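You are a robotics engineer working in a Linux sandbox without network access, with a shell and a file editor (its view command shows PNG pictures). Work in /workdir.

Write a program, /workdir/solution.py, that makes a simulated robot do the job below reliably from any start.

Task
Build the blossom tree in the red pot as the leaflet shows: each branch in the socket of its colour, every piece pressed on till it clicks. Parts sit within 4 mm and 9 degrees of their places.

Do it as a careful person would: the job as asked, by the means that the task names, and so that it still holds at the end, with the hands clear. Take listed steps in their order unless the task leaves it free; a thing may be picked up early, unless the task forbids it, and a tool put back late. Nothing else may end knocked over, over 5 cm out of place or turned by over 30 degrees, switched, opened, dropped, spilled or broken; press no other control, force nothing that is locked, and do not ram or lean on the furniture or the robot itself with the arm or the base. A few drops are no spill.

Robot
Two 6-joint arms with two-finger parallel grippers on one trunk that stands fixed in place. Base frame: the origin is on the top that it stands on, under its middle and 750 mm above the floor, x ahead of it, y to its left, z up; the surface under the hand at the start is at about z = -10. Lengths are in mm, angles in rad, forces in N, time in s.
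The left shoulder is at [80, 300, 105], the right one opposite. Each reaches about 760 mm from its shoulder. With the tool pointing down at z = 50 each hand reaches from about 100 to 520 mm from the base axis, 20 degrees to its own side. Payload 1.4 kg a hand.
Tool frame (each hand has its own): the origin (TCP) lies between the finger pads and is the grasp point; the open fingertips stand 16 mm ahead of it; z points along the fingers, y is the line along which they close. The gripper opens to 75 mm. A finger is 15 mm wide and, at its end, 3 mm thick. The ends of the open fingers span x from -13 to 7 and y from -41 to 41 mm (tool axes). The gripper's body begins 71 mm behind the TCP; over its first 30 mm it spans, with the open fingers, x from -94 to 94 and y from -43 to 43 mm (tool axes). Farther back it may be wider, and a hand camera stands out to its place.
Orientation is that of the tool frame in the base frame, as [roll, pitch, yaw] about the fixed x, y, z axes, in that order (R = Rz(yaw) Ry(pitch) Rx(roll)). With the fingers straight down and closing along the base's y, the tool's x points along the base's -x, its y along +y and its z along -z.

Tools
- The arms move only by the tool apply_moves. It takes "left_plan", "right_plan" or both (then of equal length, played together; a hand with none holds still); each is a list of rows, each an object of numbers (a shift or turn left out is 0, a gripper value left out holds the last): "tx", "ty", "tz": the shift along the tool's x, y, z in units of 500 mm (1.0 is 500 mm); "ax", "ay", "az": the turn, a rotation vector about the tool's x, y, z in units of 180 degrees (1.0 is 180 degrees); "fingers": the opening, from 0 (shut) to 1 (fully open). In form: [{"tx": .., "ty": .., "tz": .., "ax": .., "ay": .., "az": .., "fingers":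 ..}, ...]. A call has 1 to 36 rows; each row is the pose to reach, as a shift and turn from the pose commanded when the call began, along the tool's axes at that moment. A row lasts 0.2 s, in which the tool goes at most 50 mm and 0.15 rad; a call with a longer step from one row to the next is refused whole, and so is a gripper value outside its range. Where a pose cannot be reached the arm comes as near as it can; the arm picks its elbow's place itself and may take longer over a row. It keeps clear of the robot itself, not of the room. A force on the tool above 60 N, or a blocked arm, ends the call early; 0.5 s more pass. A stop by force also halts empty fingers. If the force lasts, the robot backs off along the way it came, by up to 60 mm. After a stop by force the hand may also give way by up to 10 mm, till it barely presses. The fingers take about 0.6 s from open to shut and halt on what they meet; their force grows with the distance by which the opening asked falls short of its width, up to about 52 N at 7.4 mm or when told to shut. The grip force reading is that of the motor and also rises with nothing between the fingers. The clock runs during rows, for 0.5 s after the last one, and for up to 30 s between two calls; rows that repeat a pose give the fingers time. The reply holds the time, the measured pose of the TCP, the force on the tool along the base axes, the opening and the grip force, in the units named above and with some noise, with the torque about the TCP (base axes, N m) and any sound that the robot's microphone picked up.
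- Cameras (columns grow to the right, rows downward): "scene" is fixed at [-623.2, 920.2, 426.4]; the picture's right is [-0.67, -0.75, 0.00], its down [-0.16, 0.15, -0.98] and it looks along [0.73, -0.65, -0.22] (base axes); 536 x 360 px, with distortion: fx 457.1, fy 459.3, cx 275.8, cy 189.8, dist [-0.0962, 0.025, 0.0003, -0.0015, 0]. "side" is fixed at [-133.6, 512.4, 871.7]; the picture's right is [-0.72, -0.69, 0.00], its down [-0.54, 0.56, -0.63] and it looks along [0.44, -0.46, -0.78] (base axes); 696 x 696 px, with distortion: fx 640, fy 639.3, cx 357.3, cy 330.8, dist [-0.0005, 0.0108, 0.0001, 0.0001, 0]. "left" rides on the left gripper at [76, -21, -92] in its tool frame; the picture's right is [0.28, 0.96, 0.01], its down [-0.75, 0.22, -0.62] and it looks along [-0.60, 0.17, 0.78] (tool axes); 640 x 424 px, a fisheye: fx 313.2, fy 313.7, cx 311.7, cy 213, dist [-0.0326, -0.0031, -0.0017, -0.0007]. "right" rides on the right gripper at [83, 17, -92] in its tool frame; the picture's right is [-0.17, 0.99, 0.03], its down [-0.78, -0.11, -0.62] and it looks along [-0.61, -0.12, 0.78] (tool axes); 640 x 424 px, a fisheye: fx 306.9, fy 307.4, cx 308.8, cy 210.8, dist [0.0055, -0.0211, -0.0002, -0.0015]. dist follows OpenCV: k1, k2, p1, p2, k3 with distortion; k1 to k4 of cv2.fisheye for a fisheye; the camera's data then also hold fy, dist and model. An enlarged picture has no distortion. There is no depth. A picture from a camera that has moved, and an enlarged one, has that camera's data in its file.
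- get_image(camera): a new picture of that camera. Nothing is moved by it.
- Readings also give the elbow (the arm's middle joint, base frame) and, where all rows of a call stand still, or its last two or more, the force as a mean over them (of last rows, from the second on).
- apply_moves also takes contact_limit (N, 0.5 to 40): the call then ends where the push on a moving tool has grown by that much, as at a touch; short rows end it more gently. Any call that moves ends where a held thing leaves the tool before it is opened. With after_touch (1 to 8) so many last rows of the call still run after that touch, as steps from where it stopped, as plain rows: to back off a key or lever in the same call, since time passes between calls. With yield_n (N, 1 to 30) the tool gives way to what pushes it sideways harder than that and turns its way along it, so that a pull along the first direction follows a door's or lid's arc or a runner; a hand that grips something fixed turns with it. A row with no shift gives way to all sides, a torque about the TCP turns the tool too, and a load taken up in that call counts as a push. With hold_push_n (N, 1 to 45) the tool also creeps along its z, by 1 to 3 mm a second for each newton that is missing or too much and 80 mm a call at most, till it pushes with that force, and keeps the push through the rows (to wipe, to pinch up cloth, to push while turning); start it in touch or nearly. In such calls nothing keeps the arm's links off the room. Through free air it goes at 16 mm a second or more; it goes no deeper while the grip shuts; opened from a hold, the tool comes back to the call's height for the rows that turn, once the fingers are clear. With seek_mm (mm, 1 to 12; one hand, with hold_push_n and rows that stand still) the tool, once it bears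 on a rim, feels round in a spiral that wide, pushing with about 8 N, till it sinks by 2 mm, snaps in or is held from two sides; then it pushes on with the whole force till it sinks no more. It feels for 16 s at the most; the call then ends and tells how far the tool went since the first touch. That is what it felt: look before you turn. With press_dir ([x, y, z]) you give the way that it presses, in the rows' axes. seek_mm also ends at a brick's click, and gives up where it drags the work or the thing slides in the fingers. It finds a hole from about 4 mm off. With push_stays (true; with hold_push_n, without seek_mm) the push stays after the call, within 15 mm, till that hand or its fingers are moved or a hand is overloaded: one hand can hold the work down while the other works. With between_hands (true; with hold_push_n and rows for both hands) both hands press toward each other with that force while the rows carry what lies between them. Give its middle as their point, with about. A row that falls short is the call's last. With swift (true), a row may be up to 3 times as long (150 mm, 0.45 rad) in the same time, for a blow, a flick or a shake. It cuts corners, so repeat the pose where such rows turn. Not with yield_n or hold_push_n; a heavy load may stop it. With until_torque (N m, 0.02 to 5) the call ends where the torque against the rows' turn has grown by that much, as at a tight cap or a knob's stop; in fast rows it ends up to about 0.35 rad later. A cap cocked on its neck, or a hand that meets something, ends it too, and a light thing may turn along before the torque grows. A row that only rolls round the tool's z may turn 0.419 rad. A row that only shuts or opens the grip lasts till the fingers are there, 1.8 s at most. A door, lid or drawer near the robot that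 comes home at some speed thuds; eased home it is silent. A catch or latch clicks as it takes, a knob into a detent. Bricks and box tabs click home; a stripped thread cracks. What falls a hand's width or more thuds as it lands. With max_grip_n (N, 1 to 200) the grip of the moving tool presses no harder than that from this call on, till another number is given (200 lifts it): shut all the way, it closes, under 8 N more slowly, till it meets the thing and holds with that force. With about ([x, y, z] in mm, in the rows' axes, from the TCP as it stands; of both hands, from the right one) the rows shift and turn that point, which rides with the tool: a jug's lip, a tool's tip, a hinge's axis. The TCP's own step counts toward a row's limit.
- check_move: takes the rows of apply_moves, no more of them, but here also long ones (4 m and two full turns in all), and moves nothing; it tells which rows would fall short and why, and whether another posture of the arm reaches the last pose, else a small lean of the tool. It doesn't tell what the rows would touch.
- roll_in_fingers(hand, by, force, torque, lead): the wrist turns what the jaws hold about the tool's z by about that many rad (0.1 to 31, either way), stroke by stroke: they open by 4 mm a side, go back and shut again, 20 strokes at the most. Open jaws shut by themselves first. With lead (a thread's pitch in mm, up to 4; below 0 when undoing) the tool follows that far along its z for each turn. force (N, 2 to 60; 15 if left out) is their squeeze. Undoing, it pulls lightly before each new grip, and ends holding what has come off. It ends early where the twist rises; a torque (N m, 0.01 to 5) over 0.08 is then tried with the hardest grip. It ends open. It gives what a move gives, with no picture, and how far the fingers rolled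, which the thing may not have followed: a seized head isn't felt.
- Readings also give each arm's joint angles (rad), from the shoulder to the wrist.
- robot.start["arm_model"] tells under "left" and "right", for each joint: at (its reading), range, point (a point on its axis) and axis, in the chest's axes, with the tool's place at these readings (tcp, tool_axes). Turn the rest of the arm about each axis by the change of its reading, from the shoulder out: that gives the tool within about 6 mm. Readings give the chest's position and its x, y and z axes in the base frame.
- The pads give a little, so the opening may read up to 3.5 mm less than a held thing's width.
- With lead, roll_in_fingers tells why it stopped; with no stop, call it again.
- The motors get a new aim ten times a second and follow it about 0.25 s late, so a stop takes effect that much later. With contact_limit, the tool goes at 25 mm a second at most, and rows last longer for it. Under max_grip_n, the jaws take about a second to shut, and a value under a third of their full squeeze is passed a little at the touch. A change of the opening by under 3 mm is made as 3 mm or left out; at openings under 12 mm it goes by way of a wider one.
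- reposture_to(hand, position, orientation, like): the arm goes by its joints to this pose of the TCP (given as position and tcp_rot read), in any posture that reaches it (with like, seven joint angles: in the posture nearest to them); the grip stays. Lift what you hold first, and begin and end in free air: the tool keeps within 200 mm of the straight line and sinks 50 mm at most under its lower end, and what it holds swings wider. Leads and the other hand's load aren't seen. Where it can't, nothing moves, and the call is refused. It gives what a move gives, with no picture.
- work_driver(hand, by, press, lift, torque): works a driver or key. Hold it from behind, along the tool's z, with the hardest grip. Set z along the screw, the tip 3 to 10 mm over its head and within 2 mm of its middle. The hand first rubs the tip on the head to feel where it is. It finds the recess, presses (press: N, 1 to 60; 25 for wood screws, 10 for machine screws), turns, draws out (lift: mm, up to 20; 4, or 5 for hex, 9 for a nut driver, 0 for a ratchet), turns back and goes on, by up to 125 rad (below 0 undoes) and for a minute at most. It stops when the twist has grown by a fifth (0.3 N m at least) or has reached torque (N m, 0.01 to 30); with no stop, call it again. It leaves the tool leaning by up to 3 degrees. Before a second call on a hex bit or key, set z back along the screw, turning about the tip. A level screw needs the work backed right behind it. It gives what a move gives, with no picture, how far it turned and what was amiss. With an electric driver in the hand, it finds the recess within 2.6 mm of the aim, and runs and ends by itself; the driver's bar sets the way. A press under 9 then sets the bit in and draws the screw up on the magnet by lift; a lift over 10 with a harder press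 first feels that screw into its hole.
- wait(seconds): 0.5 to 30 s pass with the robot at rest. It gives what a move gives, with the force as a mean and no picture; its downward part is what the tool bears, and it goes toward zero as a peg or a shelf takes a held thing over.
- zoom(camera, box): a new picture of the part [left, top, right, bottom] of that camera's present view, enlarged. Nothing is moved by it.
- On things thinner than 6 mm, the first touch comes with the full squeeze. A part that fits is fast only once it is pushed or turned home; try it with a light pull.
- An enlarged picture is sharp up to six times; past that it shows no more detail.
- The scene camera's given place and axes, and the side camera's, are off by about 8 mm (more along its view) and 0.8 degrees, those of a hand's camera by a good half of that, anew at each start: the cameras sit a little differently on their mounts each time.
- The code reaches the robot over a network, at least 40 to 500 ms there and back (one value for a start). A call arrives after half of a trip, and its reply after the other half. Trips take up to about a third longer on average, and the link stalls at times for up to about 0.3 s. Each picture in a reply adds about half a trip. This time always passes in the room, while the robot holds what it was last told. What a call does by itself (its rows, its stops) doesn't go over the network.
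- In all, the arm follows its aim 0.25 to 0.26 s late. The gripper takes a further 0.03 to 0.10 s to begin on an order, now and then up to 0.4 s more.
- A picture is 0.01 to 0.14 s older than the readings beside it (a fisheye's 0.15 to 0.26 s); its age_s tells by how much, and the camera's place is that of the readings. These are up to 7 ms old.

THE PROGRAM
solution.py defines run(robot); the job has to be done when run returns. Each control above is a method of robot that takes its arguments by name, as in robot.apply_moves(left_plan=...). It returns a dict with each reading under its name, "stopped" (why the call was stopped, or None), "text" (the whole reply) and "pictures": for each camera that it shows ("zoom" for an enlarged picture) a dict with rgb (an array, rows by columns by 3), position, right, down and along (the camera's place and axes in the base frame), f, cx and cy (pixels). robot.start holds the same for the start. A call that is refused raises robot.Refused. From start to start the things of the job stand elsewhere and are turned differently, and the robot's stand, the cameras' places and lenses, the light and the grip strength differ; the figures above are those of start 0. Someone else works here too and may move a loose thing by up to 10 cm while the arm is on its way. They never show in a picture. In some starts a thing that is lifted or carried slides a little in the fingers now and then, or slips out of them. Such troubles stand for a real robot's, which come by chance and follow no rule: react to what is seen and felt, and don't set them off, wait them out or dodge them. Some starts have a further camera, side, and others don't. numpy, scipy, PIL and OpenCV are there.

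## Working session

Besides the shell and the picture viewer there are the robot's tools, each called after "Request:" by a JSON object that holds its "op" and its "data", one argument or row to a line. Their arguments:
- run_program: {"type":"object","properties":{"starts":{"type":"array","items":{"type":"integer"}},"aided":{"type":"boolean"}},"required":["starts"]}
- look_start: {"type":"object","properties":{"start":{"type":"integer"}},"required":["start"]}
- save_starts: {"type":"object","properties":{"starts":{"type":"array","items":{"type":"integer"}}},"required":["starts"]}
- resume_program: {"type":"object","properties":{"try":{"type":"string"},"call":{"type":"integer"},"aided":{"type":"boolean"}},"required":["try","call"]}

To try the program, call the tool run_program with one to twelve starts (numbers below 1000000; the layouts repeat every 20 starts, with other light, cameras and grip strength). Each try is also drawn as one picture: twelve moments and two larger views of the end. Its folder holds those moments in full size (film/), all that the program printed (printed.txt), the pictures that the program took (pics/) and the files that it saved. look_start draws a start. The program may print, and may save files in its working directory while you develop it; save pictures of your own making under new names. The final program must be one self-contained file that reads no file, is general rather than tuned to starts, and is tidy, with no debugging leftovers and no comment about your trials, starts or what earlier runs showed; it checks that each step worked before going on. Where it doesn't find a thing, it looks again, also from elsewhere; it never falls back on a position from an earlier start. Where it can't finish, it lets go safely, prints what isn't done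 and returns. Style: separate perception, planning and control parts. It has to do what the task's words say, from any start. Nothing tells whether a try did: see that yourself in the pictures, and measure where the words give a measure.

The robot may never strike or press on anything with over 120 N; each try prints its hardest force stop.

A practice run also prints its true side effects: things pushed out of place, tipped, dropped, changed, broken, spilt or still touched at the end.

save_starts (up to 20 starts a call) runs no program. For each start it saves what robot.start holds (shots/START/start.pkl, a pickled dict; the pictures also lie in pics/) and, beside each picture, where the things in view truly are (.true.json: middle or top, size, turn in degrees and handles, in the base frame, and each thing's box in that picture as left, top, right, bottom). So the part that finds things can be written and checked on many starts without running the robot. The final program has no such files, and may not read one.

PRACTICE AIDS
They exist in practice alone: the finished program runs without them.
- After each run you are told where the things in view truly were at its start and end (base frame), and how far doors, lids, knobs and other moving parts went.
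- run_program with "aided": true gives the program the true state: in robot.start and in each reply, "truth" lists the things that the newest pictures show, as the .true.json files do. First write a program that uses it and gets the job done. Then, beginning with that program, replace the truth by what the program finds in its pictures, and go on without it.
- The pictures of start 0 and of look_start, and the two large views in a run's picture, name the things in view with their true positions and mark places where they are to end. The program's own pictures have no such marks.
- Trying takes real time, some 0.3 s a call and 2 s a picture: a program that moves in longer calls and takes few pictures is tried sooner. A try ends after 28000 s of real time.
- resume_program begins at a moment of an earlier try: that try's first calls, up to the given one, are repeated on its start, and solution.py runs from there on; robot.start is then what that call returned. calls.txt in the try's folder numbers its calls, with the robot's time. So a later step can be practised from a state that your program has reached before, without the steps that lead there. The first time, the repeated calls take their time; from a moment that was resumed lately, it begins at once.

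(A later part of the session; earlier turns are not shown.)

```bash
cd /workdir; ls; ls src dev; wc -l src/*.py; cat src/00_geometry.py src/10_robot.py
```

```text
dev
pics
runs
shots
solution.py
src
start0
view
dev:
__pycache__
ba0.pkl
br0.pkl
br1.pkl
br2.pkl
build.py
core.py
dbg.py
e1.py
e2.py
e3.py
ed.py
edge0.py
explore.py
f1.py
f2.py
f3.py
f4.py
f5.py
f6.py
f7.py
fake.py
fitn.py
g1.py
g2.py
g3.py
kin0.py
leaf.py
lg.sh
lib0.py
m.py
mont.py
p1.py
t1.py
t2.py
t3.py
t4.py
t5.py
t6.py
t7.py
t8.py
t9.py
tr.py
u1.py
u2.py
u3.py

src:
00_geometry.py
10_robot.py
20_kit.py
30_perception.py
40_planning.py
50_control.py
60_job.py
70_fitting.py
   99 src/00_geometry.py
  124 src/10_robot.py
  186 src/20_kit.py
  562 src/30_perception.py
  168 src/40_planning.py
  162 src/50_control.py
  194 src/60_job.py
  194 src/70_fitting.py
 1689 total
"""Builds the blossom tree in the red pot.

Parts of this file: geometry, the robot's and the kit's shapes, perception, planning, control
and the job itself.  Lengths are in mm, angles in rad and forces in N.
"""
import cv2
import numpy as np
from scipy.interpolate import CubicSpline
from scipy.linalg import block_diag
from scipy.spatial.distance import cdist
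from scipy.spatial.transform import Rotation

# ======================================================================================
# Geometry
# ======================================================================================

DEG = np.pi / 180
X, Y, Z = np.eye(3)
norm = np.linalg.norm


def turn(vector):
    return Rotation.from_rotvec(vector).as_matrix()


def turn_vector(matrix):
    return Rotation.from_matrix(matrix[..., :3, :3]).as_rotvec()


def skew(v):
    return np.array([[0, -v[2], v[1]], [v[2], 0, -v[0]], [-v[1], v[0], 0]])


def about(axis, angle):
    """Rotation matrices about a unit axis, for one angle or many."""
    k, angle = skew(axis), np.asarray(angle, float)[..., None, None]
    return np.eye(3) + np.sin(angle) * k + (1 - np.cos(angle)) * (k @ k)


def pose(rotation=np.eye(3), at=(0, 0, 0)):
    at = np.asarray(at, float)
    out = np.zeros(np.broadcast_shapes(rotation.shape[:-2], at.shape[:-1]) + (4, 4))
    out[..., :3, :3], out[..., :3, 3], out[..., 3, 3] = rotation, at, 1
    return out


def upright(at, yaw=0.0):
    return pose(about(Z, yaw), at)


def small_pose(step):
    return pose(turn(step[3:]), step[:3])


def inverse(frame):
    return pose(frame[:3, :3].T, -frame[:3, :3].T @ frame[:3, 3])


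def carry(frame, points):
    """Points given in a frame (or in each of many), in the axes that the frame is given in."""
    if frame.ndim == 2:
        return np.asarray(points) @ frame[:3, :3].T + frame[:3, 3]
    return points @ frame[..., :3, :3].swapaxes(-1, -2) + frame[..., None, :3, 3]


def raised(frame, height):
    return pose(at=np.multiply.outer(height, Z)) @ frame


def adjoint(frame):
    """Takes a small motion (shift, turn) in a frame's own axes to the outer axes."""
    out = np.zeros((6, 6))
    out[:3, :3] = out[3:, 3:] = frame[:3, :3]
    out[:3, 3:] = skew(frame[:3, 3]) @ frame[:3, :3]
    return out


def between(start, end, shares):
    """Poses on the straight way from start to end."""
    shares = np.asarray(shares, float)[:, None]
    spin = turn(shares * turn_vector(end[:3, :3] @ start[:3, :3].T))
    return pose(spin @ start[:3, :3], start[:3, 3] + shares * (end - start)[:3, 3])


def yaw_of(frame):
    return np.arctan2(frame[1, 0], frame[0, 0])


def lean_of(frame):
    return np.arccos(np.clip(frame[2, 2], -1, 1))


def unit(v):
    return v / norm(v, axis=-1, keepdims=True)


def ring(count, phase=0.0):
    angles = phase + np.arange(count) * 2 * np.pi / count
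    return np.c_[np.cos(angles), np.sin(angles), np.zeros(count)]
# ======================================================================================
# The robot's shape
# ======================================================================================

SHOULDERS = {"left": np.array([60, 300, 105.1]), "right": np.array([60, -300, 105.1])}
JOINT_AXES = np.array([Z, Y, Y, Y, Z, X])
JOINT_POINTS = np.array([[0, 0, 0], [20, 0, 0], [20, 0, 264], [265, 0, 324], [339, 0, 324],
                         [339, 0, 324.0]])
TOOL_AT_ZERO = pose(about(Y, np.pi / 2), [505.3, 0, 280])
JOINT_LOW = np.array([-2.58, -1.535, -1.33, -1.535, -1.535, -2.059])
JOINT_HIGH = np.array([2.58, 2.059, 1.483, 1.535, 1.535, 2.059])
JOINT_STIFFNESS = np.array([80, 80, 80, 10, 10, 10]) * 1000.0  # N mm / rad
JOINT_FRICTION = np.array([0.24, 0.3, 0.2, 0.15, 0.15, 0.15]) * DEG  # as a lag behind the aim
SWING_BACKLASH = 0.12 * DEG
LINK_MASSES = [(1, 1.4, [20, 0, 132]), (2, 1.0, [140, 0, 315]), (3, 0.45, [320, 0, 350]),
               (4, 0.4, [370, 0, 324]), (5, 0.7, [420, 0, 315])]
FULL_OPENING = 75.0


def links(joints):
    """How each link has moved from the zero posture, in the shoulder's frame."""
    out, frame = [], np.eye(4)
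    for i, (axis, point) in enumerate(zip(JOINT_AXES, JOINT_POINTS)):
        rotation = about(axis, joints[..., i])
        frame = frame @ pose(rotation, point - rotation @ point)
        out.append(frame)
    return out


def tool_pose(joints):
    return links(joints)[-1] @ TOOL_AT_ZERO


def joint_twists(joints):
    """The motion that a turn of each joint causes, as columns, about the shoulder's origin."""
    return np.array([adjoint(frame) @ np.r_[np.cross(point, axis), axis]
                     for frame, axis, point in zip(links(joints), JOINT_AXES, JOINT_POINTS)]).T


def joint_torques(joints, point, force):
    return joint_twists(joints).T @ np.r_[force, np.cross(point, force)]


def weight_torques(joints):
    """What the arm's own weight puts on each joint, in N m."""
    frames, twists, out = links(joints), joint_twists(joints), np.zeros(6)
    for link, mass, centre in LINK_MASSES:
        force = -9.81e-3 * mass * Z
        load = np.r_[force, np.cross(carry(frames[link], centre), force)]
        out[:link + 1] += (twists.T @ load)[:link + 1]
    return out


def joints_for(tool):
    """Elbow-up joint angles for tool poses in the shoulder's frame; NaN where out of reach."""
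    wrist = tool[..., :3, 3] + tool[..., :3, :3] @ np.array([-44, 0, -166.3])
    swing = np.arctan2(wrist[..., 1], wrist[..., 0])
    m = about(Z, -swing) @ tool[..., :3, :3] @ TOOL_AT_ZERO[:3, :3].T
    pitch = np.arctan2(-m[..., 2, 0], m[..., 0, 0])
    out = np.hypot(wrist[..., 0], wrist[..., 1]) - 74 * np.cos(pitch) - 20
    up = wrist[..., 2] + 74 * np.sin(pitch)
    upper, fore, span = 264, np.hypot(245, 60), np.hypot(out, up)
    with np.errstate(invalid="ignore"):
        rise = np.arctan2(up, out) + np.arccos((upper**2 + span**2 - fore**2) / (2 * upper * span))
    shoulder = np.pi / 2 - rise
    elbow = (np.arctan2(60, 245) - shoulder
             - np.arctan2(up - upper * np.sin(rise), out - upper * np.cos(rise)))
    return np.stack([swing, shoulder, elbow, pitch - shoulder - elbow,
                     np.arcsin(np.clip(m[..., 1, 0], -1, 1)),
                     np.arctan2(-m[..., 1, 2], m[..., 1, 1])], -1)


def joint_room(joints):
    """Distance to the nearest joint limit; negative beyond it or out of reach."""
    return np.nan_to_num(np.minimum(joints - JOINT_LOW, JOINT_HIGH - joints).min(-1), nan=-1)


def tool_turn(heading, tilt, roll=0.0):
    """Fingers down, then tilted to point towards the heading and rolled about it."""
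    return about(Z, heading) @ about(X, roll) @ about(Y, -tilt) @ np.diag([-1.0, 1, -1])


def ball_row(start, end, count):
    """Balls (x, y, z, radius) from one to another."""
    return np.linspace(start, end, count)


LINK_BALLS = [
    ball_row([0, 0, -80, 60], [15, 0, 0, 62], 3),
    ball_row([20, 0, 45, 48], [20, 0, 264, 48], 7),
    np.vstack([[[20, 0, 264, 58], [60, 0, 310, 52]],
               ball_row([100, 0, 324, 42], [265, 0, 324, 44], 6)]),
    ball_row([300, 0, 350, 44], [339, 0, 380, 46], 2),
    ball_row([339, 0, 324, 44], [390, 0, 324, 38], 3),
]
# Sections of a finger: z, front x, back x, thickness.
FINGER_SECTIONS = np.array([[15.8, 7, -4.2, 2.7], [-11, 7, -26.8, 7.5], [-41, 7, -56, 18],
                            [-72, 7, -94, 26]])
FINGERTIP = np.array([1.4, 0, 15.8])


def finger_solids(opening):
    solids = []
    for side in (1, -1):
        rims = [np.array([[x, side * (opening / 2 + y), z] for x in (front, back)
                          for y in (0, thick)]) for z, front, back, thick in FINGER_SECTIONS]
        solids += [(colour, np.vstack(rims[i:i + 2]))
                   for i, colour in enumerate(("finger", "robot", "robot"))]
    return solids


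def hand_balls(opening, camera_at):
    """Balls that cover the fingers, the gripper's body and the camera, in the tool's frame."""
    rows = []
    for z in (14.5, 11.5, 8, 4, -1, -7, -14, -22, -32, -44, -60):
        front, back, thick = (np.interp(-z, -FINGER_SECTIONS[:, 0], FINGER_SECTIONS[:, i])
                              for i in (1, 2, 3))
        r, count = thick / 2, int((front - back) / (1.3 * thick)) + 1
        for y in (opening / 2 + r, -opening / 2 - r):
            rows.append(ball_row([front - r, y, z, 1.15 * r], [back + r, y, z, 1.15 * r], count))
    rows += [ball_row([x, -32, -86, 20], [x, 32, -86, 20], 4) for x in (-10, -44, -78)]
    lens = np.r_[camera_at + [8, 0, -8], 20]
    rows += [ball_row([5, 0, -105, 12], lens - [12, 0, 5, 7], 5), [lens]]
    return np.vstack(rows)
```

```bash
cd /workdir; cat src/20_kit.py
```

```text
# ======================================================================================
# The kit's shapes, at nominal size; the true size is one common factor that is measured
# ======================================================================================

# How each material looks: hue and its tolerance (degrees), least and most saturation, least and
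# most brightness.
HUES = {
    "bark": (18, 16, 0.25, 0.6, 0, 115), "pin": (72, 16, 0.35, 0.85, 50, 999),
    "red": (358, 17, 0.45, 1, 0, 999), "blue": (222, 22, 0.45, 1, 0, 999),
    "green": (130, 24, 0.42, 1, 0, 999), "white": (0, 180, 0, 0.14, 110, 999),
    "stem": (95, 28, 0.42, 1, 0, 130), "petal": (49, 12, 0.6, 1, 0, 999),
    "leaf": (112, 26, 0.45, 1, 0, 999), "dark": (25, 40, 0, 0.5, 0, 90),
    "finger": (0, 180, 0, 0.15, 0, 90),
}
MATERIALS = list(HUES) + ["robot", "plain"]  # the last two only hide what lies behind them
PLAIN = MATERIALS.index("plain")


class Shape:
    """Convex solids for the cameras, balls and boxes for the planner, and colour probes.

    A probe (point, material, weight) tells what a search should or should not see at a point.
    """

    def __init__(self, solids, balls=(), boxes=(), probes=()):
        self.materials = np.array([MATERIALS.index(material) for material, _ in solids])
        self.points = np.vstack([points for _, points in solids])
        self.starts = np.cumsum([0] + [len(points) for _, points in solids])
        self.centre = (self.points.min(0) + self.points.max(0)) / 2
        self.size = 2 * norm(self.points - self.centre, axis=1).max()
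        self.balls = np.vstack(balls) if len(balls) else np.zeros((0, 4))
        self.boxes, self.probes = list(boxes), list(probes)


def lathe(profile, at=(0, 0, 0)):
    return np.vstack([1.008 * r * ring(20) + z * Z for r, z in profile]) + at


def block(levels, frame=np.eye(4)):
    return carry(frame, [[i * x, j * y, z] for x, y, z in levels for i in (1, -1) for j in (1, -1)])


def oval(levels, count=72):
    rim = ring(count)
    rim /= (abs(rim) ** 3.94).sum(1, keepdims=True) ** (1 / 3.94)
    return np.vstack([rim * [x, y, 0] + z * Z for x, y, z in levels])


def box(low, high):
    """A box for the planner: its middle's frame and its half sizes."""
    return pose(at=np.add(low, high) / 2), np.subtract(high, low) / 2


def balls_at(centres, radius):
    return np.c_[centres, np.full(len(centres), radius)]


def limb_curve(knots):
    return CubicSpline(np.linspace(0, 1, len(knots)), knots)


def limb(knots, pieces, material="bark"):
    """Solids and balls of a bent limb through knots (x, y, z, radius)."""
    curve, shares = limb_curve(knots), np.linspace(0, 1, pieces + 1)
    along = unit(curve(shares, 1)[:, :3])
    u = unit(np.cross(along, np.cross(along[0], along[-1] + [0.013, 0.017, 0.01])))
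    rims = [c[:3] + 1.008 * c[3] * ring(20) @ np.array([a, b, Z])
            for c, a, b in zip(curve(shares), u, np.cross(along, u))]
    return ([(material, np.vstack(rims[i:i + 2])) for i in range(pieces)],
            curve(np.linspace(0, 1, 2 * pieces)))


PIN_HEIGHT = 8.8


def twig(knots, pin, end_radius, pieces=6):
    """A limb that ends in a collar with an upright pin."""
    solids, balls = limb(np.vstack([knots, [*(pin - 4.5 * Z), end_radius]]), pieces)
    solids += [("pin", lathe([(1.95, 0), (1.95, 6.4), (1.56, 7.8), (0.88, PIN_HEIGHT)], pin)),
               ("bark", lathe([(4.0, -4.5), (4.45, -1.6), (4.45, 0)], pin))]
    probes = [(b[:3], "bark", 0.3) for b in balls[1::2]] + [(pin + 4 * Z, "pin", 1.0)]
    return solids, np.vstack([balls, [*(pin - 2 * Z), 5], [*(pin + 6 * Z), 3]]), probes


BRANCH_LENGTHS = {"red": 100.6, "blue": 95.7, "white": 88.75, "green": 82.9}
BRANCH_PINS = {"tip": (100, 0, 38.6), "left": (48.8, 26.5, 44.7), "right": (49.5, -27.6, 32.7)}
BRANCH_LIMBS = {
    "tip": [(6.25, -0.25, 9.5, 5.07), (16.7, 1.84, 11.0, 5.25), (35.6, 1.55, 12.7, 4.58),
            (58, -3.1, 13.1, 4.32), (84, -0.7, 16.85, 3.78)],
    "left": [(29.1, 2.9, 12.9, 4.04), (42.9, 19.6, 22.9, 3.47)],
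    "right": [(29.7, 0.6, 12.3, 3.96), (43.4, -19.25, 11.1, 3.51)],
}
BRANCH_PEG, BRANCH_CUBE_TOP, BRANCH_IN_RACK = 15.0, 14.7, 20.5


def branch_stretch(colour):
    return np.array([BRANCH_LENGTHS[colour] / 100, 1, 1, 1])


def branch_pin(colour, name):
    return BRANCH_PINS[name] * branch_stretch(colour)[:3]


def branch_shape(colour):
    """The origin is under the middle of the coloured cube; x runs outwards along the limb."""
    stretch = branch_stretch(colour)
    solids = [(colour, block([(6.74, 6.44, 0), (6.74, 6.44, 12.4), (4.5, 4.2, BRANCH_CUBE_TOP)]))]
    balls = [balls_at(block([(3.4, 3.1, 3.3), (3.4, 3.1, 10.5)]), 4),
             ball_row([0, 0, -4, 4], [0, 0, 4 - BRANCH_PEG, 4], 2)]
    probes = [(3.5 * side + 9 * Z, colour, 1.0) for side in ring(4)]
    probes += [(20 * side + 7 * Z, colour, -0.3) for side in ring(6)]
    for name, knots in BRANCH_LIMBS.items():
        part = twig(knots * stretch, branch_pin(colour, name), 3.18, 10 if name == "tip" else 6)
        solids, balls, probes = solids + part[0], balls + [part[1]], probes + part[2]
    probes += [(np.array([x, y, 14]) * stretch[:3], "bark", -0.5)
               for x in (14, 72, 84) for y in (-13, 13)]
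    return Shape(solids, balls, probes=probes)


TRUNK_STEM = [(1.7, 6.4, 4.8, 10.1), (-1.35, -3.2, 26.7, 10.8), (-1.0, 0, 48.8, 9.5),
              (1.4, 3.0, 70.8, 8.5), (-2.3, -5.0, 92.7, 5.4)]
CROWN_PINS = {"left": np.array([-6.94, 23.97, 129.63]), "right": np.array([-4.3, -24.36, 117.88])}
CROWN_LIMBS = {"left": [(0.1, -0.16, 89.9, 5.5), (-4.7, 16.3, 108.1, 4.3)],
               "right": [(-0.1, -2.0, 89.1, 5.4), (-3.1, -17.9, 98.2, 4.4)]}
SOCKETS = {"red": upright((-15.04, -26.43, 37.32), -119.2 * DEG),
           "blue": upright((-12.27, 28.08, 47.09), 113.5 * DEG),
           "white": upright((22.02, -20.84, 62.86), -43.5 * DEG),
           "green": upright((23.21, 19.98, 72.6), 40.4 * DEG)}
TRUNK_PEG, TRUNK_IN_STAND = 19.8, 23.6


def trunk_shape():
    """The origin is under the middle of the foot; the axes are those of the pot."""
    solids, stem = limb(TRUNK_STEM, 10)
    solids.append(("bark", lathe([(15, 0), (11.2, 16)], -0.3 * X)))
    balls = [stem, balls_at(9 * ring(8) + 4 * Z, 6),
             ball_row([0, 0, -5, 8], [0, 0, 6 - TRUNK_PEG, 8], 2)]
    probes = [(b[:3], "bark", 0.3) for b in stem[::2]]
    for name, knots in CROWN_LIMBS.items():
        part = twig(knots, CROWN_PINS[name], 2.84)
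        solids, balls, probes = solids + part[0], balls + [part[1]], probes + part[2]
    for colour, seat in SOCKETS.items():
        x, y, z = seat[:3, 3]
        solids.append((colour, block([(7.5, 6.6, -17.6), (8.1, 7.15, -16.6), (8.1, 7.15, -0.7),
                                      (7.4, 6.5, 0)], seat)))
        stub = limb([(0.2 * x, 0.2 * y, z - 30, 5.5), (0.6 * x, 0.6 * y, z - 27, 5),
                     (x, y, z - 21, 4)], 3, "plain")
        solids += stub[0]
        balls += [stub[1], balls_at(block([(4.1, 3.2, -4.2), (4.1, 3.2, -13.4)], seat), 4.8)]
        probes += [(seat[:3, 3] - 7 * Z + 4 * side, colour, 0.5) for side in ring(4)]
    return Shape(solids, balls, probes=probes)


POT_HEIGHT = 44.4


def pot_shape():
    """The origin is on top of the socket; the front, with the yellow mark, faces along -x."""
    solids = [("red", oval([(62, 83.6, -1.2), (62.9, 84.74, -2.55), (62.3, 84.6, -7.8)])),
              ("plain", oval([(59.8, 82.9, -6.6), (49.25, 66.6, -POT_HEIGHT)])),
              ("dark", block([(10.4, 12.3, -3.8), (10.4, 12.3, -0.4), (10, 11.9, 0)]))]
    probes = [(p, "red", 1.0) for p in oval([(57, 79, 0)], 24)]
    probes += [(p, "red", -0.7) for p in oval([(71, 93, 0)], 24)]
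    probes += [(p, "red", -0.4) for p in oval([(38, 58, 0), (20, 30, 0)], 12)]
    return Shape(solids, boxes=[box((-62, -84, -POT_HEIGHT), (62, 84, 1))], probes=probes)


# Rings of five petals: distance and height of a petal's middle, half its length, its slope, and
# the turn of the ring.
PETAL_RINGS = [(8.2, 13.65, 7.6, 0.5, 0.0), (6.6, 16.25, 8.05, 0.7, 36 * DEG)]
PETALS = {"blossom": ("petal", 6.55), "sprig": ("leaf", 3.8)}  # material and half width
FLOWER_STEM = [(4.22, 0), (4.54, 6.35), (6.75, 11)]
FLOWER_HEAD, FLOWER_HEIGHT, BOARD_HEIGHT = 17.5, 22.5, 10.0


def flower_shape(kind):
    """The origin is under the middle of the stem."""
    material, width = PETALS[kind]
    solids = [("stem", lathe(FLOWER_STEM[i:i + 2])) for i in range(len(FLOWER_STEM) - 1)]
    solids.append((material, lathe([(5, 12), (3.5, 19)])))
    for out, up, length, slope, phase in PETAL_RINGS:
        petal = np.vstack([ring(12) * [length, width, 0] + z * Z for z in (-0.26, 0.26)])
        petal = carry(pose(about(Y, -slope), (out, 0, up)), petal)
        solids += [(material, petal @ about(Z, phase + k * 72 * DEG).T) for k in range(5)]
    balls = [[0, 0, 4.5, 5], [0, 0, 14, 8], balls_at(10.5 * ring(10) + FLOWER_HEAD * Z, 5)]
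    return Shape(solids, balls)
```

```bash
cd /workdir; cat src/30_perception.py
```

```text
# ======================================================================================
# Perception: one Kalman filter holds the errors of both arms and the poses of all things.
# It is fed by the outlines of the things in the pictures of the hands' cameras.
# ======================================================================================


class Belief:
    """What is known of the arms and the things, with the covariance of its errors."""

    def __init__(self):
        self.cov = np.zeros((0, 0))
        self.scale, self.scale_index = 1.0, self.reserve([0.05]).start
        self.table, self.table_index = -5.0, self.reserve([6.0]).start
        self.arms, self.things, self.fixtures = [], [], []

    def reserve(self, spreads):
        old = len(self.cov)
        self.cov = np.pad(self.cov, (0, len(spreads)))
        self.cov[old:, old:] = np.diag(np.square(spreads))
        return slice(old, len(self.cov))

    def loosen(self, index, spreads):
        self.cov[index, index] += np.diag(np.square(spreads))

    def fade(self, index, share):
        self.cov[index] *= share
        self.cov[:, index] *= share

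    def nudge(self, step):
        self.scale += step[self.scale_index]
        self.table += step[self.table_index]
        for item in self.arms + self.things:
            item.nudge(step)

    def snapshot(self):
        state = dict(vars(self), cov=self.cov.copy(), things=list(self.things))
        return [(self, state)] + [(item, dict(vars(item))) for item in self.arms + self.things]

    def restore(self, snapshot):
        for item, state in snapshot:
            vars(item).update(state)
        self.cov, self.things = self.cov.copy(), list(self.things)

    def solve(self, rows, weight, pull, taken):
        """One step of an iterated update; gives the whole correction and the new covariance."""
        spread = self.cov @ rows.T
        gain = spread @ np.linalg.inv(np.eye(len(rows)) + weight @ rows @ spread)
        cov = self.cov - gain @ weight @ spread.T
        return gain @ (pull + weight @ rows @ taken), (cov + cov.T) / 2

    def add(self, name, shape, frame, height):
        thing = Thing(self, name, shape)
        self.things.append(thing)
        thing.stand(frame, height)
        return thing


class Arm:
    """Where an arm and its camera truly are, given what its motors read."""

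    SLACK = 0.09 * DEG

    def __init__(self, belief, side, mount, reading):
        self.belief, self.side, self.reading = belief, side, reading
        self.base, self.mount, self.opening = pose(at=SHOULDERS[side]), mount, FULL_OPENING
        self.offset, self.slack, self.gains = np.zeros(6), np.zeros(6), np.ones(3)
        self.sag = np.array([0, 0.08, 0.1, 0.35, 0.5, 0.5]) * DEG
        self.base_index = belief.reserve([10, 10, 10, DEG, DEG, DEG])
        self.mount_index = belief.reserve([3, 3, 7, 0.5 * DEG, 0.5 * DEG, 0.5 * DEG])
        self.offset_index = belief.reserve(np.array([1, 1, 1, 4, 3, 5]) * DEG)
        self.sag_index = belief.reserve(np.array([0, 0.06, 0.08, 0.3, 0.4, 0.4]) * DEG)
        self.slack_index = belief.reserve(np.full(6, self.SLACK))
        self.load = weight_torques(reading)

    def read(self, reading, opening):
        """Takes in new motor readings; the unexplained part of the error fades with motion."""
        share = np.exp(-norm(reading - self.reading) / 0.3 - 0.03)
        self.belief.fade(self.slack_index, share)
        self.belief.loosen(self.slack_index, np.full(6, self.SLACK * np.sqrt(1 - share**2)))
        self.slack = self.slack * share
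        self.reading, self.opening, self.load = reading, opening, weight_torques(reading)

    def nudge(self, step):
        self.base = self.base @ small_pose(step[self.base_index])
        self.mount = self.mount @ small_pose(step[self.mount_index])
        self.offset = self.offset + step[self.offset_index]
        self.sag = self.sag + step[self.sag_index]
        self.slack = self.slack + step[self.slack_index]

    def joints(self):
        return self.reading + self.offset + self.sag * self.load + self.slack

    def reading_for(self, joints):
        rough = joints - self.offset - self.slack
        return rough - self.sag * weight_torques(rough)

    def joints_for(self, tool):
        return joints_for(inverse(self.base) @ tool)

    def room(self, joints):
        return joint_room(joints - self.offset)

    def pose(self):
        return self.base @ tool_pose(self.joints())

    def camera(self):
        return self.pose() @ self.mount

    def motion(self):
        """How the tool moves with each error of the belief."""
        out = np.zeros((6, len(self.belief.cov)))
        twists = adjoint(self.base) @ joint_twists(self.joints())
        out[:, self.base_index] = adjoint(self.base)
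        out[:, self.offset_index] = out[:, self.slack_index] = twists
        out[:, self.sag_index] = twists * self.load
        return out

    def camera_motion(self):
        out = self.motion()
        out[:, self.mount_index] = adjoint(self.camera())
        return out


class Thing:
    """A part whose pose is kept relative to its holder: the room (None), an arm or a part."""

    def __init__(self, belief, name, shape):
        self.belief, self.name, self.shape = belief, name, shape
        self.holder, self.local, self.index = None, np.eye(4), belief.reserve(np.zeros(6))

    def nudge(self, step):
        self.local = self.local @ small_pose(step[self.index])

    def pose(self):
        return self.local if self.holder is None else self.holder.pose() @ self.local

    def point(self, nominal):
        return carry(self.pose(), self.belief.scale * np.asarray(nominal, float))

    def centre(self):
        return self.point(self.shape.centre)

    def root(self):
        return self.holder.root() if isinstance(self.holder, Thing) else self

    def motion(self):
        size = (6, len(self.belief.cov))
        out = np.zeros(size) if self.holder is None else self.holder.motion()
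        out[:, self.index] = adjoint(self.pose())
        return out

    def put(self, holder, local, spreads):
        self.holder, self.local = holder, local
        self.belief.fade(self.index, 0)
        self.belief.loosen(self.index, spreads)

    def stand(self, frame, height, shift=4.0, spin=4 * DEG):
        """Sets it upright at a nominal height over the table."""
        belief, up = self.belief, self.index.start + 2
        frame = raised(frame, belief.table + belief.scale * height - frame[2, 3])
        self.put(None, frame, [shift, shift, 0.5, 0.3 * DEG, 0.3 * DEG, spin])
        link = np.eye(len(belief.cov))
        link[up, belief.table_index], link[up, belief.scale_index] = 1, height
        belief.cov = link @ belief.cov @ link.T

    def hand_to(self, holder):
        """Changes the holder and keeps the pose."""
        frame, motion = self.pose(), self.motion()
        self.holder, self.local = holder, frame
        if holder is not None:
            self.local, motion = inverse(holder.pose()) @ frame, motion - holder.motion()
        link = np.eye(len(self.belief.cov))
        link[self.index] = adjoint(inverse(frame)) @ motion
        self.belief.cov = link @ self.belief.cov @ link.T

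    def move_to(self, local):
        """Takes another pose in its holder, as uncertain in the holder's axes as before."""
        link = np.eye(len(self.belief.cov))
        link[self.index, self.index] = adjoint(pose(local[:3, :3].T @ self.local[:3, :3]))
        self.local, self.belief.cov = local, link @ self.belief.cov @ link.T

    def loosen(self, shift, spin, frame=None):
        """Allows for an unknown small motion, in the axes of a frame (else its own)."""
        link = np.eye(6) if frame is None else adjoint(inverse(self.pose()) @ frame)
        link = link * np.r_[np.broadcast_to(shift, 3), np.broadcast_to(spin, 3)]
        self.belief.cov[self.index, self.index] += link @ link.T


class Picture:
    """An enlarged, undistorted picture of a hand's camera, with the arm's readings."""

    def __init__(self, data, arm, reading, opening):
        self.arm, self.reading, self.opening = arm, reading, opening
        self.rgb = cv2.GaussianBlur((data["rgb"] * arm.gains).astype(np.float32), (0, 0), 0.8)
        self.focal = np.array([data["f"], data.get("fy", data["f"])])
        self.middle = np.array([data["cx"], data["cy"]])
        self.size = np.array(self.rgb.shape[1::-1])

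    def project(self, points):
        return points[..., :2] / np.maximum(points[..., 2:], 1) * self.focal + self.middle

    def share_shown(self, thing):
        pixels = self.project(carry(inverse(self.arm.camera()), thing.point(thing.shape.points)))
        return np.mean(((pixels > 0) & (pixels < self.size)).all(1))


def grey_gains(rgb):
    """Channel gains that make the commonest tint, that of table and fingers, a middle grey."""
    pixels = np.asarray(rgb, float)[::16, ::16].reshape(-1, 3) + 1
    pixels = pixels[(pixels.max(1) < 250) & (pixels.min(1) > 0.45 * pixels.max(1))]
    tints = pixels / pixels.mean(1, keepdims=True)
    alike = cdist(tints, tints) < 0.07
    grey = alike[alike.sum(1).argmax()]
    return np.sqrt(130 / np.percentile(pixels[grey], 60)) / np.median(tints[grey], 0)


def sample(image, pixels):
    return cv2.remap(image, pixels.astype(np.float32), None, cv2.INTER_LINEAR,
                     borderMode=cv2.BORDER_REPLICATE)


def likeness(rgb, look):
    """From 0 to 1, how much colours look like a material."""
    hue, saturation, value = cv2.split(cv2.cvtColor(rgb + 2, cv2.COLOR_RGB2HSV))
    middle, tolerance, pale, deep, dim, bright = np.moveaxis(np.asarray(look, np.float32), -1, 0)
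    faults = [(abs((hue - middle + 180) % 360 - 180) - tolerance) / 12,
              np.maximum(pale - saturation, saturation - deep) / 0.14,
              np.maximum(dim - value, value - bright) / 40]
    return np.exp(-sum(np.maximum(fault, 0) ** 2 for fault in faults))


def contrast(change):
    grey = change.mean(-1)
    return np.sqrt(grey**2 + 3 * ((change - grey[..., None]) ** 2).sum(-1))


def edge_score(slope, inner, outer):
    """Rates an edge by its contrast and by the material's being on its inner side only."""
    return slope / (slope + 8) * (inner - 0.6 * np.minimum(inner, outer))


class Outline:
    """Visible points of the outline of a thing or of an arm's fingertips, in its own frame."""

    def __init__(self, owner, points, normals, materials):
        self.owner, self.points, self.normals, self.materials = owner, points, normals, materials
        self.hues = np.array(list(HUES.values()))[materials]

    def place(self, picture, to_camera):
        self.scale = self.owner.belief.scale if isinstance(self.owner, Thing) else 1.0
        self.frame = to_camera @ self.owner.pose()
        self.seen = carry(self.frame, self.scale * self.points)
        self.pixels = picture.project(self.seen)
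        self.per_mm = picture.focal[0] / np.median(self.seen[:, 2])


def paint(belief, picture):
    """Draws all solids from far to near; gives the map of their numbers and their outlines."""
    to_camera, solids = inverse(picture.arm.camera()), []
    items = [(thing, thing.shape, belief.scale) for thing in belief.things]
    items += [(arm, Shape(finger_solids(arm.opening)), 1.0) for arm in belief.arms]
    for owner, shape, scale in items:
        seen = carry(to_camera @ owner.pose(), scale * shape.points)
        pixels, starts = picture.project(seen).astype(np.float32), shape.starts[:-1]
        depths = norm(np.add.reduceat(seen, starts), axis=1) / np.diff(shape.starts)
        shown = ((np.minimum.reduceat(seen[:, 2], starts) > 5)
                 & (np.maximum.reduceat(pixels, starts) > 0).all(1)
                 & (np.minimum.reduceat(pixels, starts) < picture.size).all(1))
        for i in np.flatnonzero(shown):
            hull = starts[i] + cv2.convexHull(pixels[starts[i]:shape.starts[i + 1]],
                                              returnPoints=False)[:, 0]
            solids.append((depths[i], owner, shape.materials[i],
                           np.c_[pixels[hull], np.c_[shape.points[hull], np.ones(len(hull))]
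                                 / seen[hull, 2:]]))
    solids.sort(key=lambda solid: -solid[0])
    numbers = np.full(picture.rgb.shape[:2], -1, np.int32)
    for i, solid in enumerate(solids):
        cv2.fillConvexPoly(numbers, np.round(16 * solid[3][:, :2]).astype(np.int32), i, shift=4)
    return numbers, solids


def outlines(belief, picture, owners, spacing=4.0):
    """The outlines that the belief expects in a picture."""
    numbers, solids = paint(belief, picture)
    wanted = [i for i, solid in enumerate(solids) if solid[1] in owners and solid[2] < len(HUES)]
    if not wanted:
        return []
    begin = np.vstack([solids[i][3] for i in wanted])
    run = np.vstack([np.roll(solids[i][3], -1, 0) for i in wanted]) - begin
    lengths = norm(run[:, :2], axis=1) + 1e-9
    ends = np.cumsum(lengths)
    marks = np.arange(spacing / 2, ends[-1], spacing)
    edge = np.searchsorted(ends, marks)
    at = begin[edge] + run[edge] * (1 - (ends[edge] - marks) / lengths[edge])[:, None]
    inside = (at[:, :2] > 6).all(1) & (at[:, :2] < picture.size - 7).all(1)
    at, edge = at[inside], edge[inside]
    normals = run[edge][:, [1, 0]] * [1, -1] / lengths[edge, None]
    number = np.repeat(wanted, [len(solids[i][3]) for i in wanted])[edge]
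    materials = np.array([solid[2] for solid in solids] + [-1])

    def beside(distance):
        return numbers[tuple(np.round(at[:, :2] + distance * normals).astype(int).T[::-1])]

    free = beside(-1.2) == number
    for distance in (1.5, 4):
        behind = materials[beside(distance)]
        free &= (beside(distance) < number) & (behind != materials[number]) & (behind != PLAIN)
    out = []
    for owner in owners:
        own = free & np.array([solid[1] is owner for solid in solids])[number]
        if own.sum() >= 12:
            out.append(Outline(owner, at[own, 2:5] / at[own, 5:], normals[own],
                               materials[number[own]]))
    return out


def colour_share(belief, picture, thing, material):
    """How far the picture shows a material where the belief expects it on a thing."""
    numbers, solids = paint(belief, picture)
    own = [solid[1] is thing and MATERIALS[solid[2]] == material for solid in solids]
    pixels = picture.rgb[np.array(own + [False])[numbers]]
    return likeness(pixels[None], HUES[material]).mean() if len(pixels) > 20 else 0.0


def find_edges(picture, outline, reach):
    """For each outline point: how far out along its normal the best edge lies, and its score."""
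    steps = np.arange(-np.ceil(reach) - 3, np.ceil(reach) + 3.01, 0.5)
    normals = outline.normals[:, None]
    line = outline.pixels[:, None] + steps[:, None] * normals
    strip = np.mean([sample(picture.rgb, line + side * normals[..., ::-1] * [1, -1])
                     for side in (-1.5, 0, 1.5)], 0)
    slope, steps = contrast(strip[:, 8:-4] - strip[:, 4:-8]), steps[6:-6]
    like = likeness(strip, outline.hues[:, None])
    score = edge_score(slope, like[:, 2:-10], like[:, 10:-2]) * np.exp(-0.5 * (steps / reach) ** 2)
    score = score[:, 1:-1]
    score *= (slope[:, 1:-1] >= slope[:, :-2]) & (slope[:, 1:-1] > slope[:, 2:])
    rows, best = np.arange(len(score)), score.argmax(1)
    before, peak, after = (slope[rows, best + k] for k in range(3))
    fine = np.clip(0.5 * (before - after) / (before - 2 * peak + after - 1e-6), -0.5, 0.5)
    return steps[best + 1] + 0.5 * fine, score[rows, best]


def find_shift(picture, outline, reach):
    """The shift in the picture, within reach, at which the whole outline fits best; its score."""
    cell = max(1.0, reach / 30, 0.5 * outline.per_mm)
    small = cv2.resize(picture.rgb, None, fx=1 / cell, fy=1 / cell, interpolation=cv2.INTER_AREA)
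    span = int(np.ceil(reach / cell))
    chosen = slice(None, None, max(1, len(outline.pixels) // 120))
    pixels, normals = (outline.pixels[chosen] + 0.5) / cell - 0.5, outline.normals[chosen]

    def around(image, at):
        padded, (x, y) = np.pad(image, span + 4, mode="edge"), np.round(at).astype(int).T + 4
        return np.lib.stride_tricks.sliding_window_view(padded, (2 * span + 1,) * 2)[y, x]

    slope, inner, outer = np.zeros((3, len(pixels), 2 * span + 1, 2 * span + 1), np.float32)
    across, down = (cv2.Sobel(small, -1, *order, scale=0.25) for order in ((1, 0), (0, 1)))
    slopes = [contrast(np.float32(x) * across + np.float32(y) * down) for x, y, _ in ring(16)[:8]]
    bins = np.round(np.arctan2(normals[:, 1], normals[:, 0]) * 8 / np.pi) % 8
    for k in range(8):
        slope[bins == k] = around(np.maximum(slopes[k] - slopes[k - 4], 0) / 2, pixels[bins == k])
    for material in set(outline.materials[chosen]):
        like, own = likeness(small, HUES[MATERIALS[material]]), outline.materials[chosen] == material
        inner[own], outer[own] = (around(like, (pixels + d * normals)[own]) for d in (-1.5, 1.5))
    shifts = np.stack(np.meshgrid(*[np.arange(-span, span + 1)] * 2), -1)
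    total = edge_score(slope, inner, outer).mean(0) * (1 - 0.15 * (shifts**2).sum(2) / span**2)
    return cell * shifts.reshape(-1, 2)[total.argmax()], total.max()


def relative_rows(belief, picture, owner, camera_motion):
    """How an owner's pose against the camera, and its size, change with the belief's errors."""
    rows = np.zeros((7, len(belief.cov)))
    rows[:6] = adjoint(inverse(owner.pose())) @ (owner.motion() - camera_motion)
    rows[6, belief.scale_index] = isinstance(owner, Thing)
    return rows


def outline_rows(picture, outline):
    """How far each outline point moves along its normal with the owner's pose and size."""
    seen = outline.seen
    sideways = outline.normals * picture.focal / seen[:, 2:]
    slope = np.c_[sideways, -(sideways * seen[:, :2]).sum(1) / seen[:, 2]] @ outline.frame[:3, :3]
    return np.c_[slope, np.cross(outline.scale * outline.points, slope),
                 (slope * outline.points).sum(1)]


def evidence(outline, rows, misses, weights):
    """Condenses edge measurements, allowing for blur and for the shapes' own small errors."""
    rows = np.c_[rows, np.ones(len(rows))]
    weight, pull = rows.T @ (rows * weights[:, None]), rows.T @ (weights * misses)
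    blur = weight[:7, 7] / (weight[7, 7] + 1 / 0.4**2)
    weight, pull = weight[:7, :7] - np.outer(blur, weight[7, :7]), pull[:7] - blur * pull[7]
    centre = outline.scale * outline.points.mean(0)
    noise = np.zeros((7, 7))
    noise[:6, :6] = adjoint(pose(at=centre)) * ([0.06] * 3 + [0.15 * DEG] * 3)
    noise[:3, 6] = 0.004 * outline.seen.mean(0) @ outline.frame[:3, :3]
    soften = np.linalg.inv(np.eye(7) + weight @ noise @ noise.T)
    return soften @ weight, soften @ pull


def align(belief, picture, owners):
    """Fits the belief to a picture; gives for each owner the share of its outline that fits."""
    taken, cov, shares = np.zeros(len(belief.cov)), belief.cov, {}
    for stage, reach_mm in enumerate((None, 3.0, 2.0, 1.3, 0.8, 0.5)):
        if stage in (0, 1, 3):
            expected = outlines(belief, picture, owners)
        to_camera, motion = inverse(picture.arm.camera()), picture.arm.camera_motion()
        parts, shares = [], {}
        for outline in expected:
            outline.place(picture, to_camera)
            link, rows = relative_rows(belief, picture, outline.owner, motion), outline_rows(
                picture, outline)
            doubt = np.sqrt(np.percentile((rows @ (link @ belief.cov @ link.T) * rows).sum(1), 90))
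            if reach_mm is None:
                if doubt < outline.per_mm:
                    continue
                shift, _ = find_shift(picture, outline, min(3 * doubt, 200))
                misses = outline.normals @ shift
                weights = np.full(len(rows), 8 / len(rows) / outline.per_mm**2)
            else:
                reach = max(2.5, min(reach_mm * outline.per_mm * max(1, doubt / outline.per_mm / 6),
                                     3 * doubt + outline.per_mm))
                misses, scores = find_edges(picture, outline, reach)
                weights = ((scores > 0.08) * np.minimum(scores / 0.3, 1) / 2
                           / (1 + (misses / (0.4 * reach)) ** 2) ** 2 / max(1, reach / 4) ** 2)
                near = abs(misses) < max(1.2, 0.3 * outline.per_mm)
                shares[outline.owner] = np.mean((scores > 0.08) & near)
            parts.append((link, *evidence(outline, rows, misses, weights)))
        if parts:
            link, weights, pulls = zip(*parts)
            step, cov = belief.solve(np.vstack(link), block_diag(*weights), np.hstack(pulls), taken)
            belief.nudge(step - taken)
            taken = step
    belief.cov = cov
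    return shares


FITS = 0.4  # the share of an outline that has to lie on edges for a thing to count as seen


def observe(belief, picture, owners):
    """Takes in those of the owners that the picture bears out; gives their shares."""
    picture.arm.read(picture.reading, picture.opening)
    before = belief.snapshot()
    while owners:
        shares = align(belief, picture, owners)
        owners = [owner for owner, share in shares.items() if share >= FITS]
        if len(owners) == len(shares):
            return shares
        belief.restore(before)
    return {}


def locate(belief, picture, thing, guesses, reach_mm, companions=()):
    """Fits a thing from the likeliest of some guessed poses in its holder; gives its share."""
    picture.arm.read(picture.reading, picture.opening)
    before, to_camera, rated = belief.snapshot(), inverse(picture.arm.camera()), []
    for guess in guesses:
        thing.local = guess
        for outline in outlines(belief, picture, [thing]):
            outline.place(picture, to_camera)
            rated.append((find_shift(picture, outline, reach_mm * outline.per_mm)[1], guess))
    best, result = 0.0, before
    for _, guess in sorted(rated, key=lambda pair: -pair[0])[:3]:
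        belief.restore(before)
        thing.move_to(guess)
        share = observe(belief, picture, [thing, *companions]).get(thing, 0.0)
        if share > best + 0.02:
            best, result = share, belief.snapshot()
    belief.restore(result)
    return best


def fit_mount(belief, pictures):
    """Finds a camera's place on its hand from pictures of the fingers; tells if that worked."""
    arm, before = pictures[0].arm, belief.snapshot()
    best, result = 0.7, before
    for depth in (0, 5, -5, 10, -10, 15, -15):
        belief.restore(before)
        arm.mount = arm.mount @ pose(at=depth * Z)
        share = min(observe(belief, picture, [arm]).get(arm, 0) for picture in pictures)
        if share > best + 0.02:
            best, result = share, belief.snapshot()
    belief.restore(result)
    return result is not before


def sweep(belief, pictures, shape, height, area, yaws, sizes=(1.0,), cell=2.0, count=3):
    """Searches an area of the table for an upright shape; gives the best (score, pose) pairs."""
    margin = int(max(norm(p[:2]) for p, _, _ in shape.probes) * belief.scale * max(sizes) / cell) + 2
    xs, ys = (np.arange(low - margin * cell, high + margin * cell, cell) for low, high in area)
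    grid = np.stack([*np.meshgrid(xs, ys, indexing="ij"), np.zeros((len(xs), len(ys)))], -1)
    floor, views, layers = belief.table + belief.scale * height, [], {}
    before = belief.snapshot()
    for picture in pictures:
        picture.arm.read(picture.reading, picture.opening)
        numbers, solids = paint(belief, picture)
        clear = np.array([isinstance(s[1], Thing) for s in solids] + [True], np.float32)[numbers]
        clear[[0, -1]] = clear[:, [0, -1]] = 0
        views.append((picture, inverse(picture.arm.camera()), clear))
    belief.restore(before)

    def layer(material, z):
        if (material, z) not in layers:
            total, seen = 0, 0.3
            for picture, to_camera, clear in views:
                pixels = picture.project(carry(to_camera, grid + (floor + z) * Z))
                shown = sample(clear, pixels)
                total = total + shown * likeness(sample(picture.rgb, pixels), HUES[material]) ** 2
                seen = seen + shown
            layers[material, z] = cv2.GaussianBlur(total / seen, (0, 0), 0.7)
        return layers[material, z]

    rows, columns = len(xs) - 2 * margin, len(ys) - 2 * margin
    best, best_yaw = np.full((rows, columns), -np.inf), np.zeros((rows, columns))
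    points = np.array([point for point, _, _ in shape.probes])
    for yaw in yaws:
        for size in sizes:
            score = np.zeros((rows, columns), np.float32)
            placed = belief.scale * size * points @ about(Z, yaw).T
            for (x, y, z), (_, material, weight) in zip(placed, shape.probes):
                i, j = margin + round(x / cell), margin + round(y / cell)
                score += weight * layer(material, 3 * round(z / 3))[i:i + rows, j:j + columns]
            best_yaw[score > best] = yaw
            best = np.maximum(best, score)
    best /= sum(max(weight, 0) for _, _, weight in shape.probes)
    places, found = grid[margin:-margin, margin:-margin] + floor * Z, []
    for _ in range(count):
        peak = np.unravel_index(best.argmax(), best.shape)
        found.append((best[peak], upright(places[peak], best_yaw[peak])))
        best[norm(places - places[peak], axis=2) < 22] = -np.inf
    return found


def spot_flowers(belief, picture, area, height, cell=2.0):
    """Yellow and green patches of a flower's size that no known thing explains.

    Gives (score, kind, place) for each, supposing that it lies at a height over the table.
    """
    picture.arm.read(picture.reading, picture.opening)
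    xs, ys = (np.arange(low, high, cell) for low, high in area)
    grid = np.stack(np.meshgrid(xs, ys, belief.table + height, indexing="ij"), -1)[:, :, 0]
    pixels = picture.project(carry(inverse(picture.arm.camera()), grid))
    free = cv2.erode(np.float32(paint(belief, picture)[0] < 0), np.ones((5, 5)), borderValue=0)
    shown, (red, green, blue) = sample(free, pixels), cv2.split(sample(picture.rgb, pixels))
    offsets = cell / belief.scale * np.moveaxis(np.mgrid[-15:16, -15:16], 0, -1)

    def patch(radius, at=(0, 0)):
        inside = np.float32(norm(offsets - at, axis=2) < radius)
        return inside / inside.sum()

    tints = {"blossom": green - blue - 3 * np.maximum(green - red, 0),
             "sprig": np.minimum(2 * (green - red), green - blue)}
    spots = []
    for kind, tint in tints.items():
        tint = np.maximum(tint, 0)
        middle = cv2.filter2D(tint, -1, patch(13))
        around = np.sort([cv2.filter2D(tint, -1, patch(5, 23 * at[:2])) for at in ring(10)], 0)
        score = (middle - around[-4:].mean(0)) / (middle + 25)
        peaks = ((score == cv2.dilate(score, np.uint8(patch(24) > 0))) & (score > 0.2)
                 & (cv2.filter2D(shown, -1, patch(15)) > 0.9))
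        spots += [(value, kind, place) for value, place in zip(score[peaks], grid[peaks])]
    return sorted(spots, key=lambda spot: -spot[0])
```

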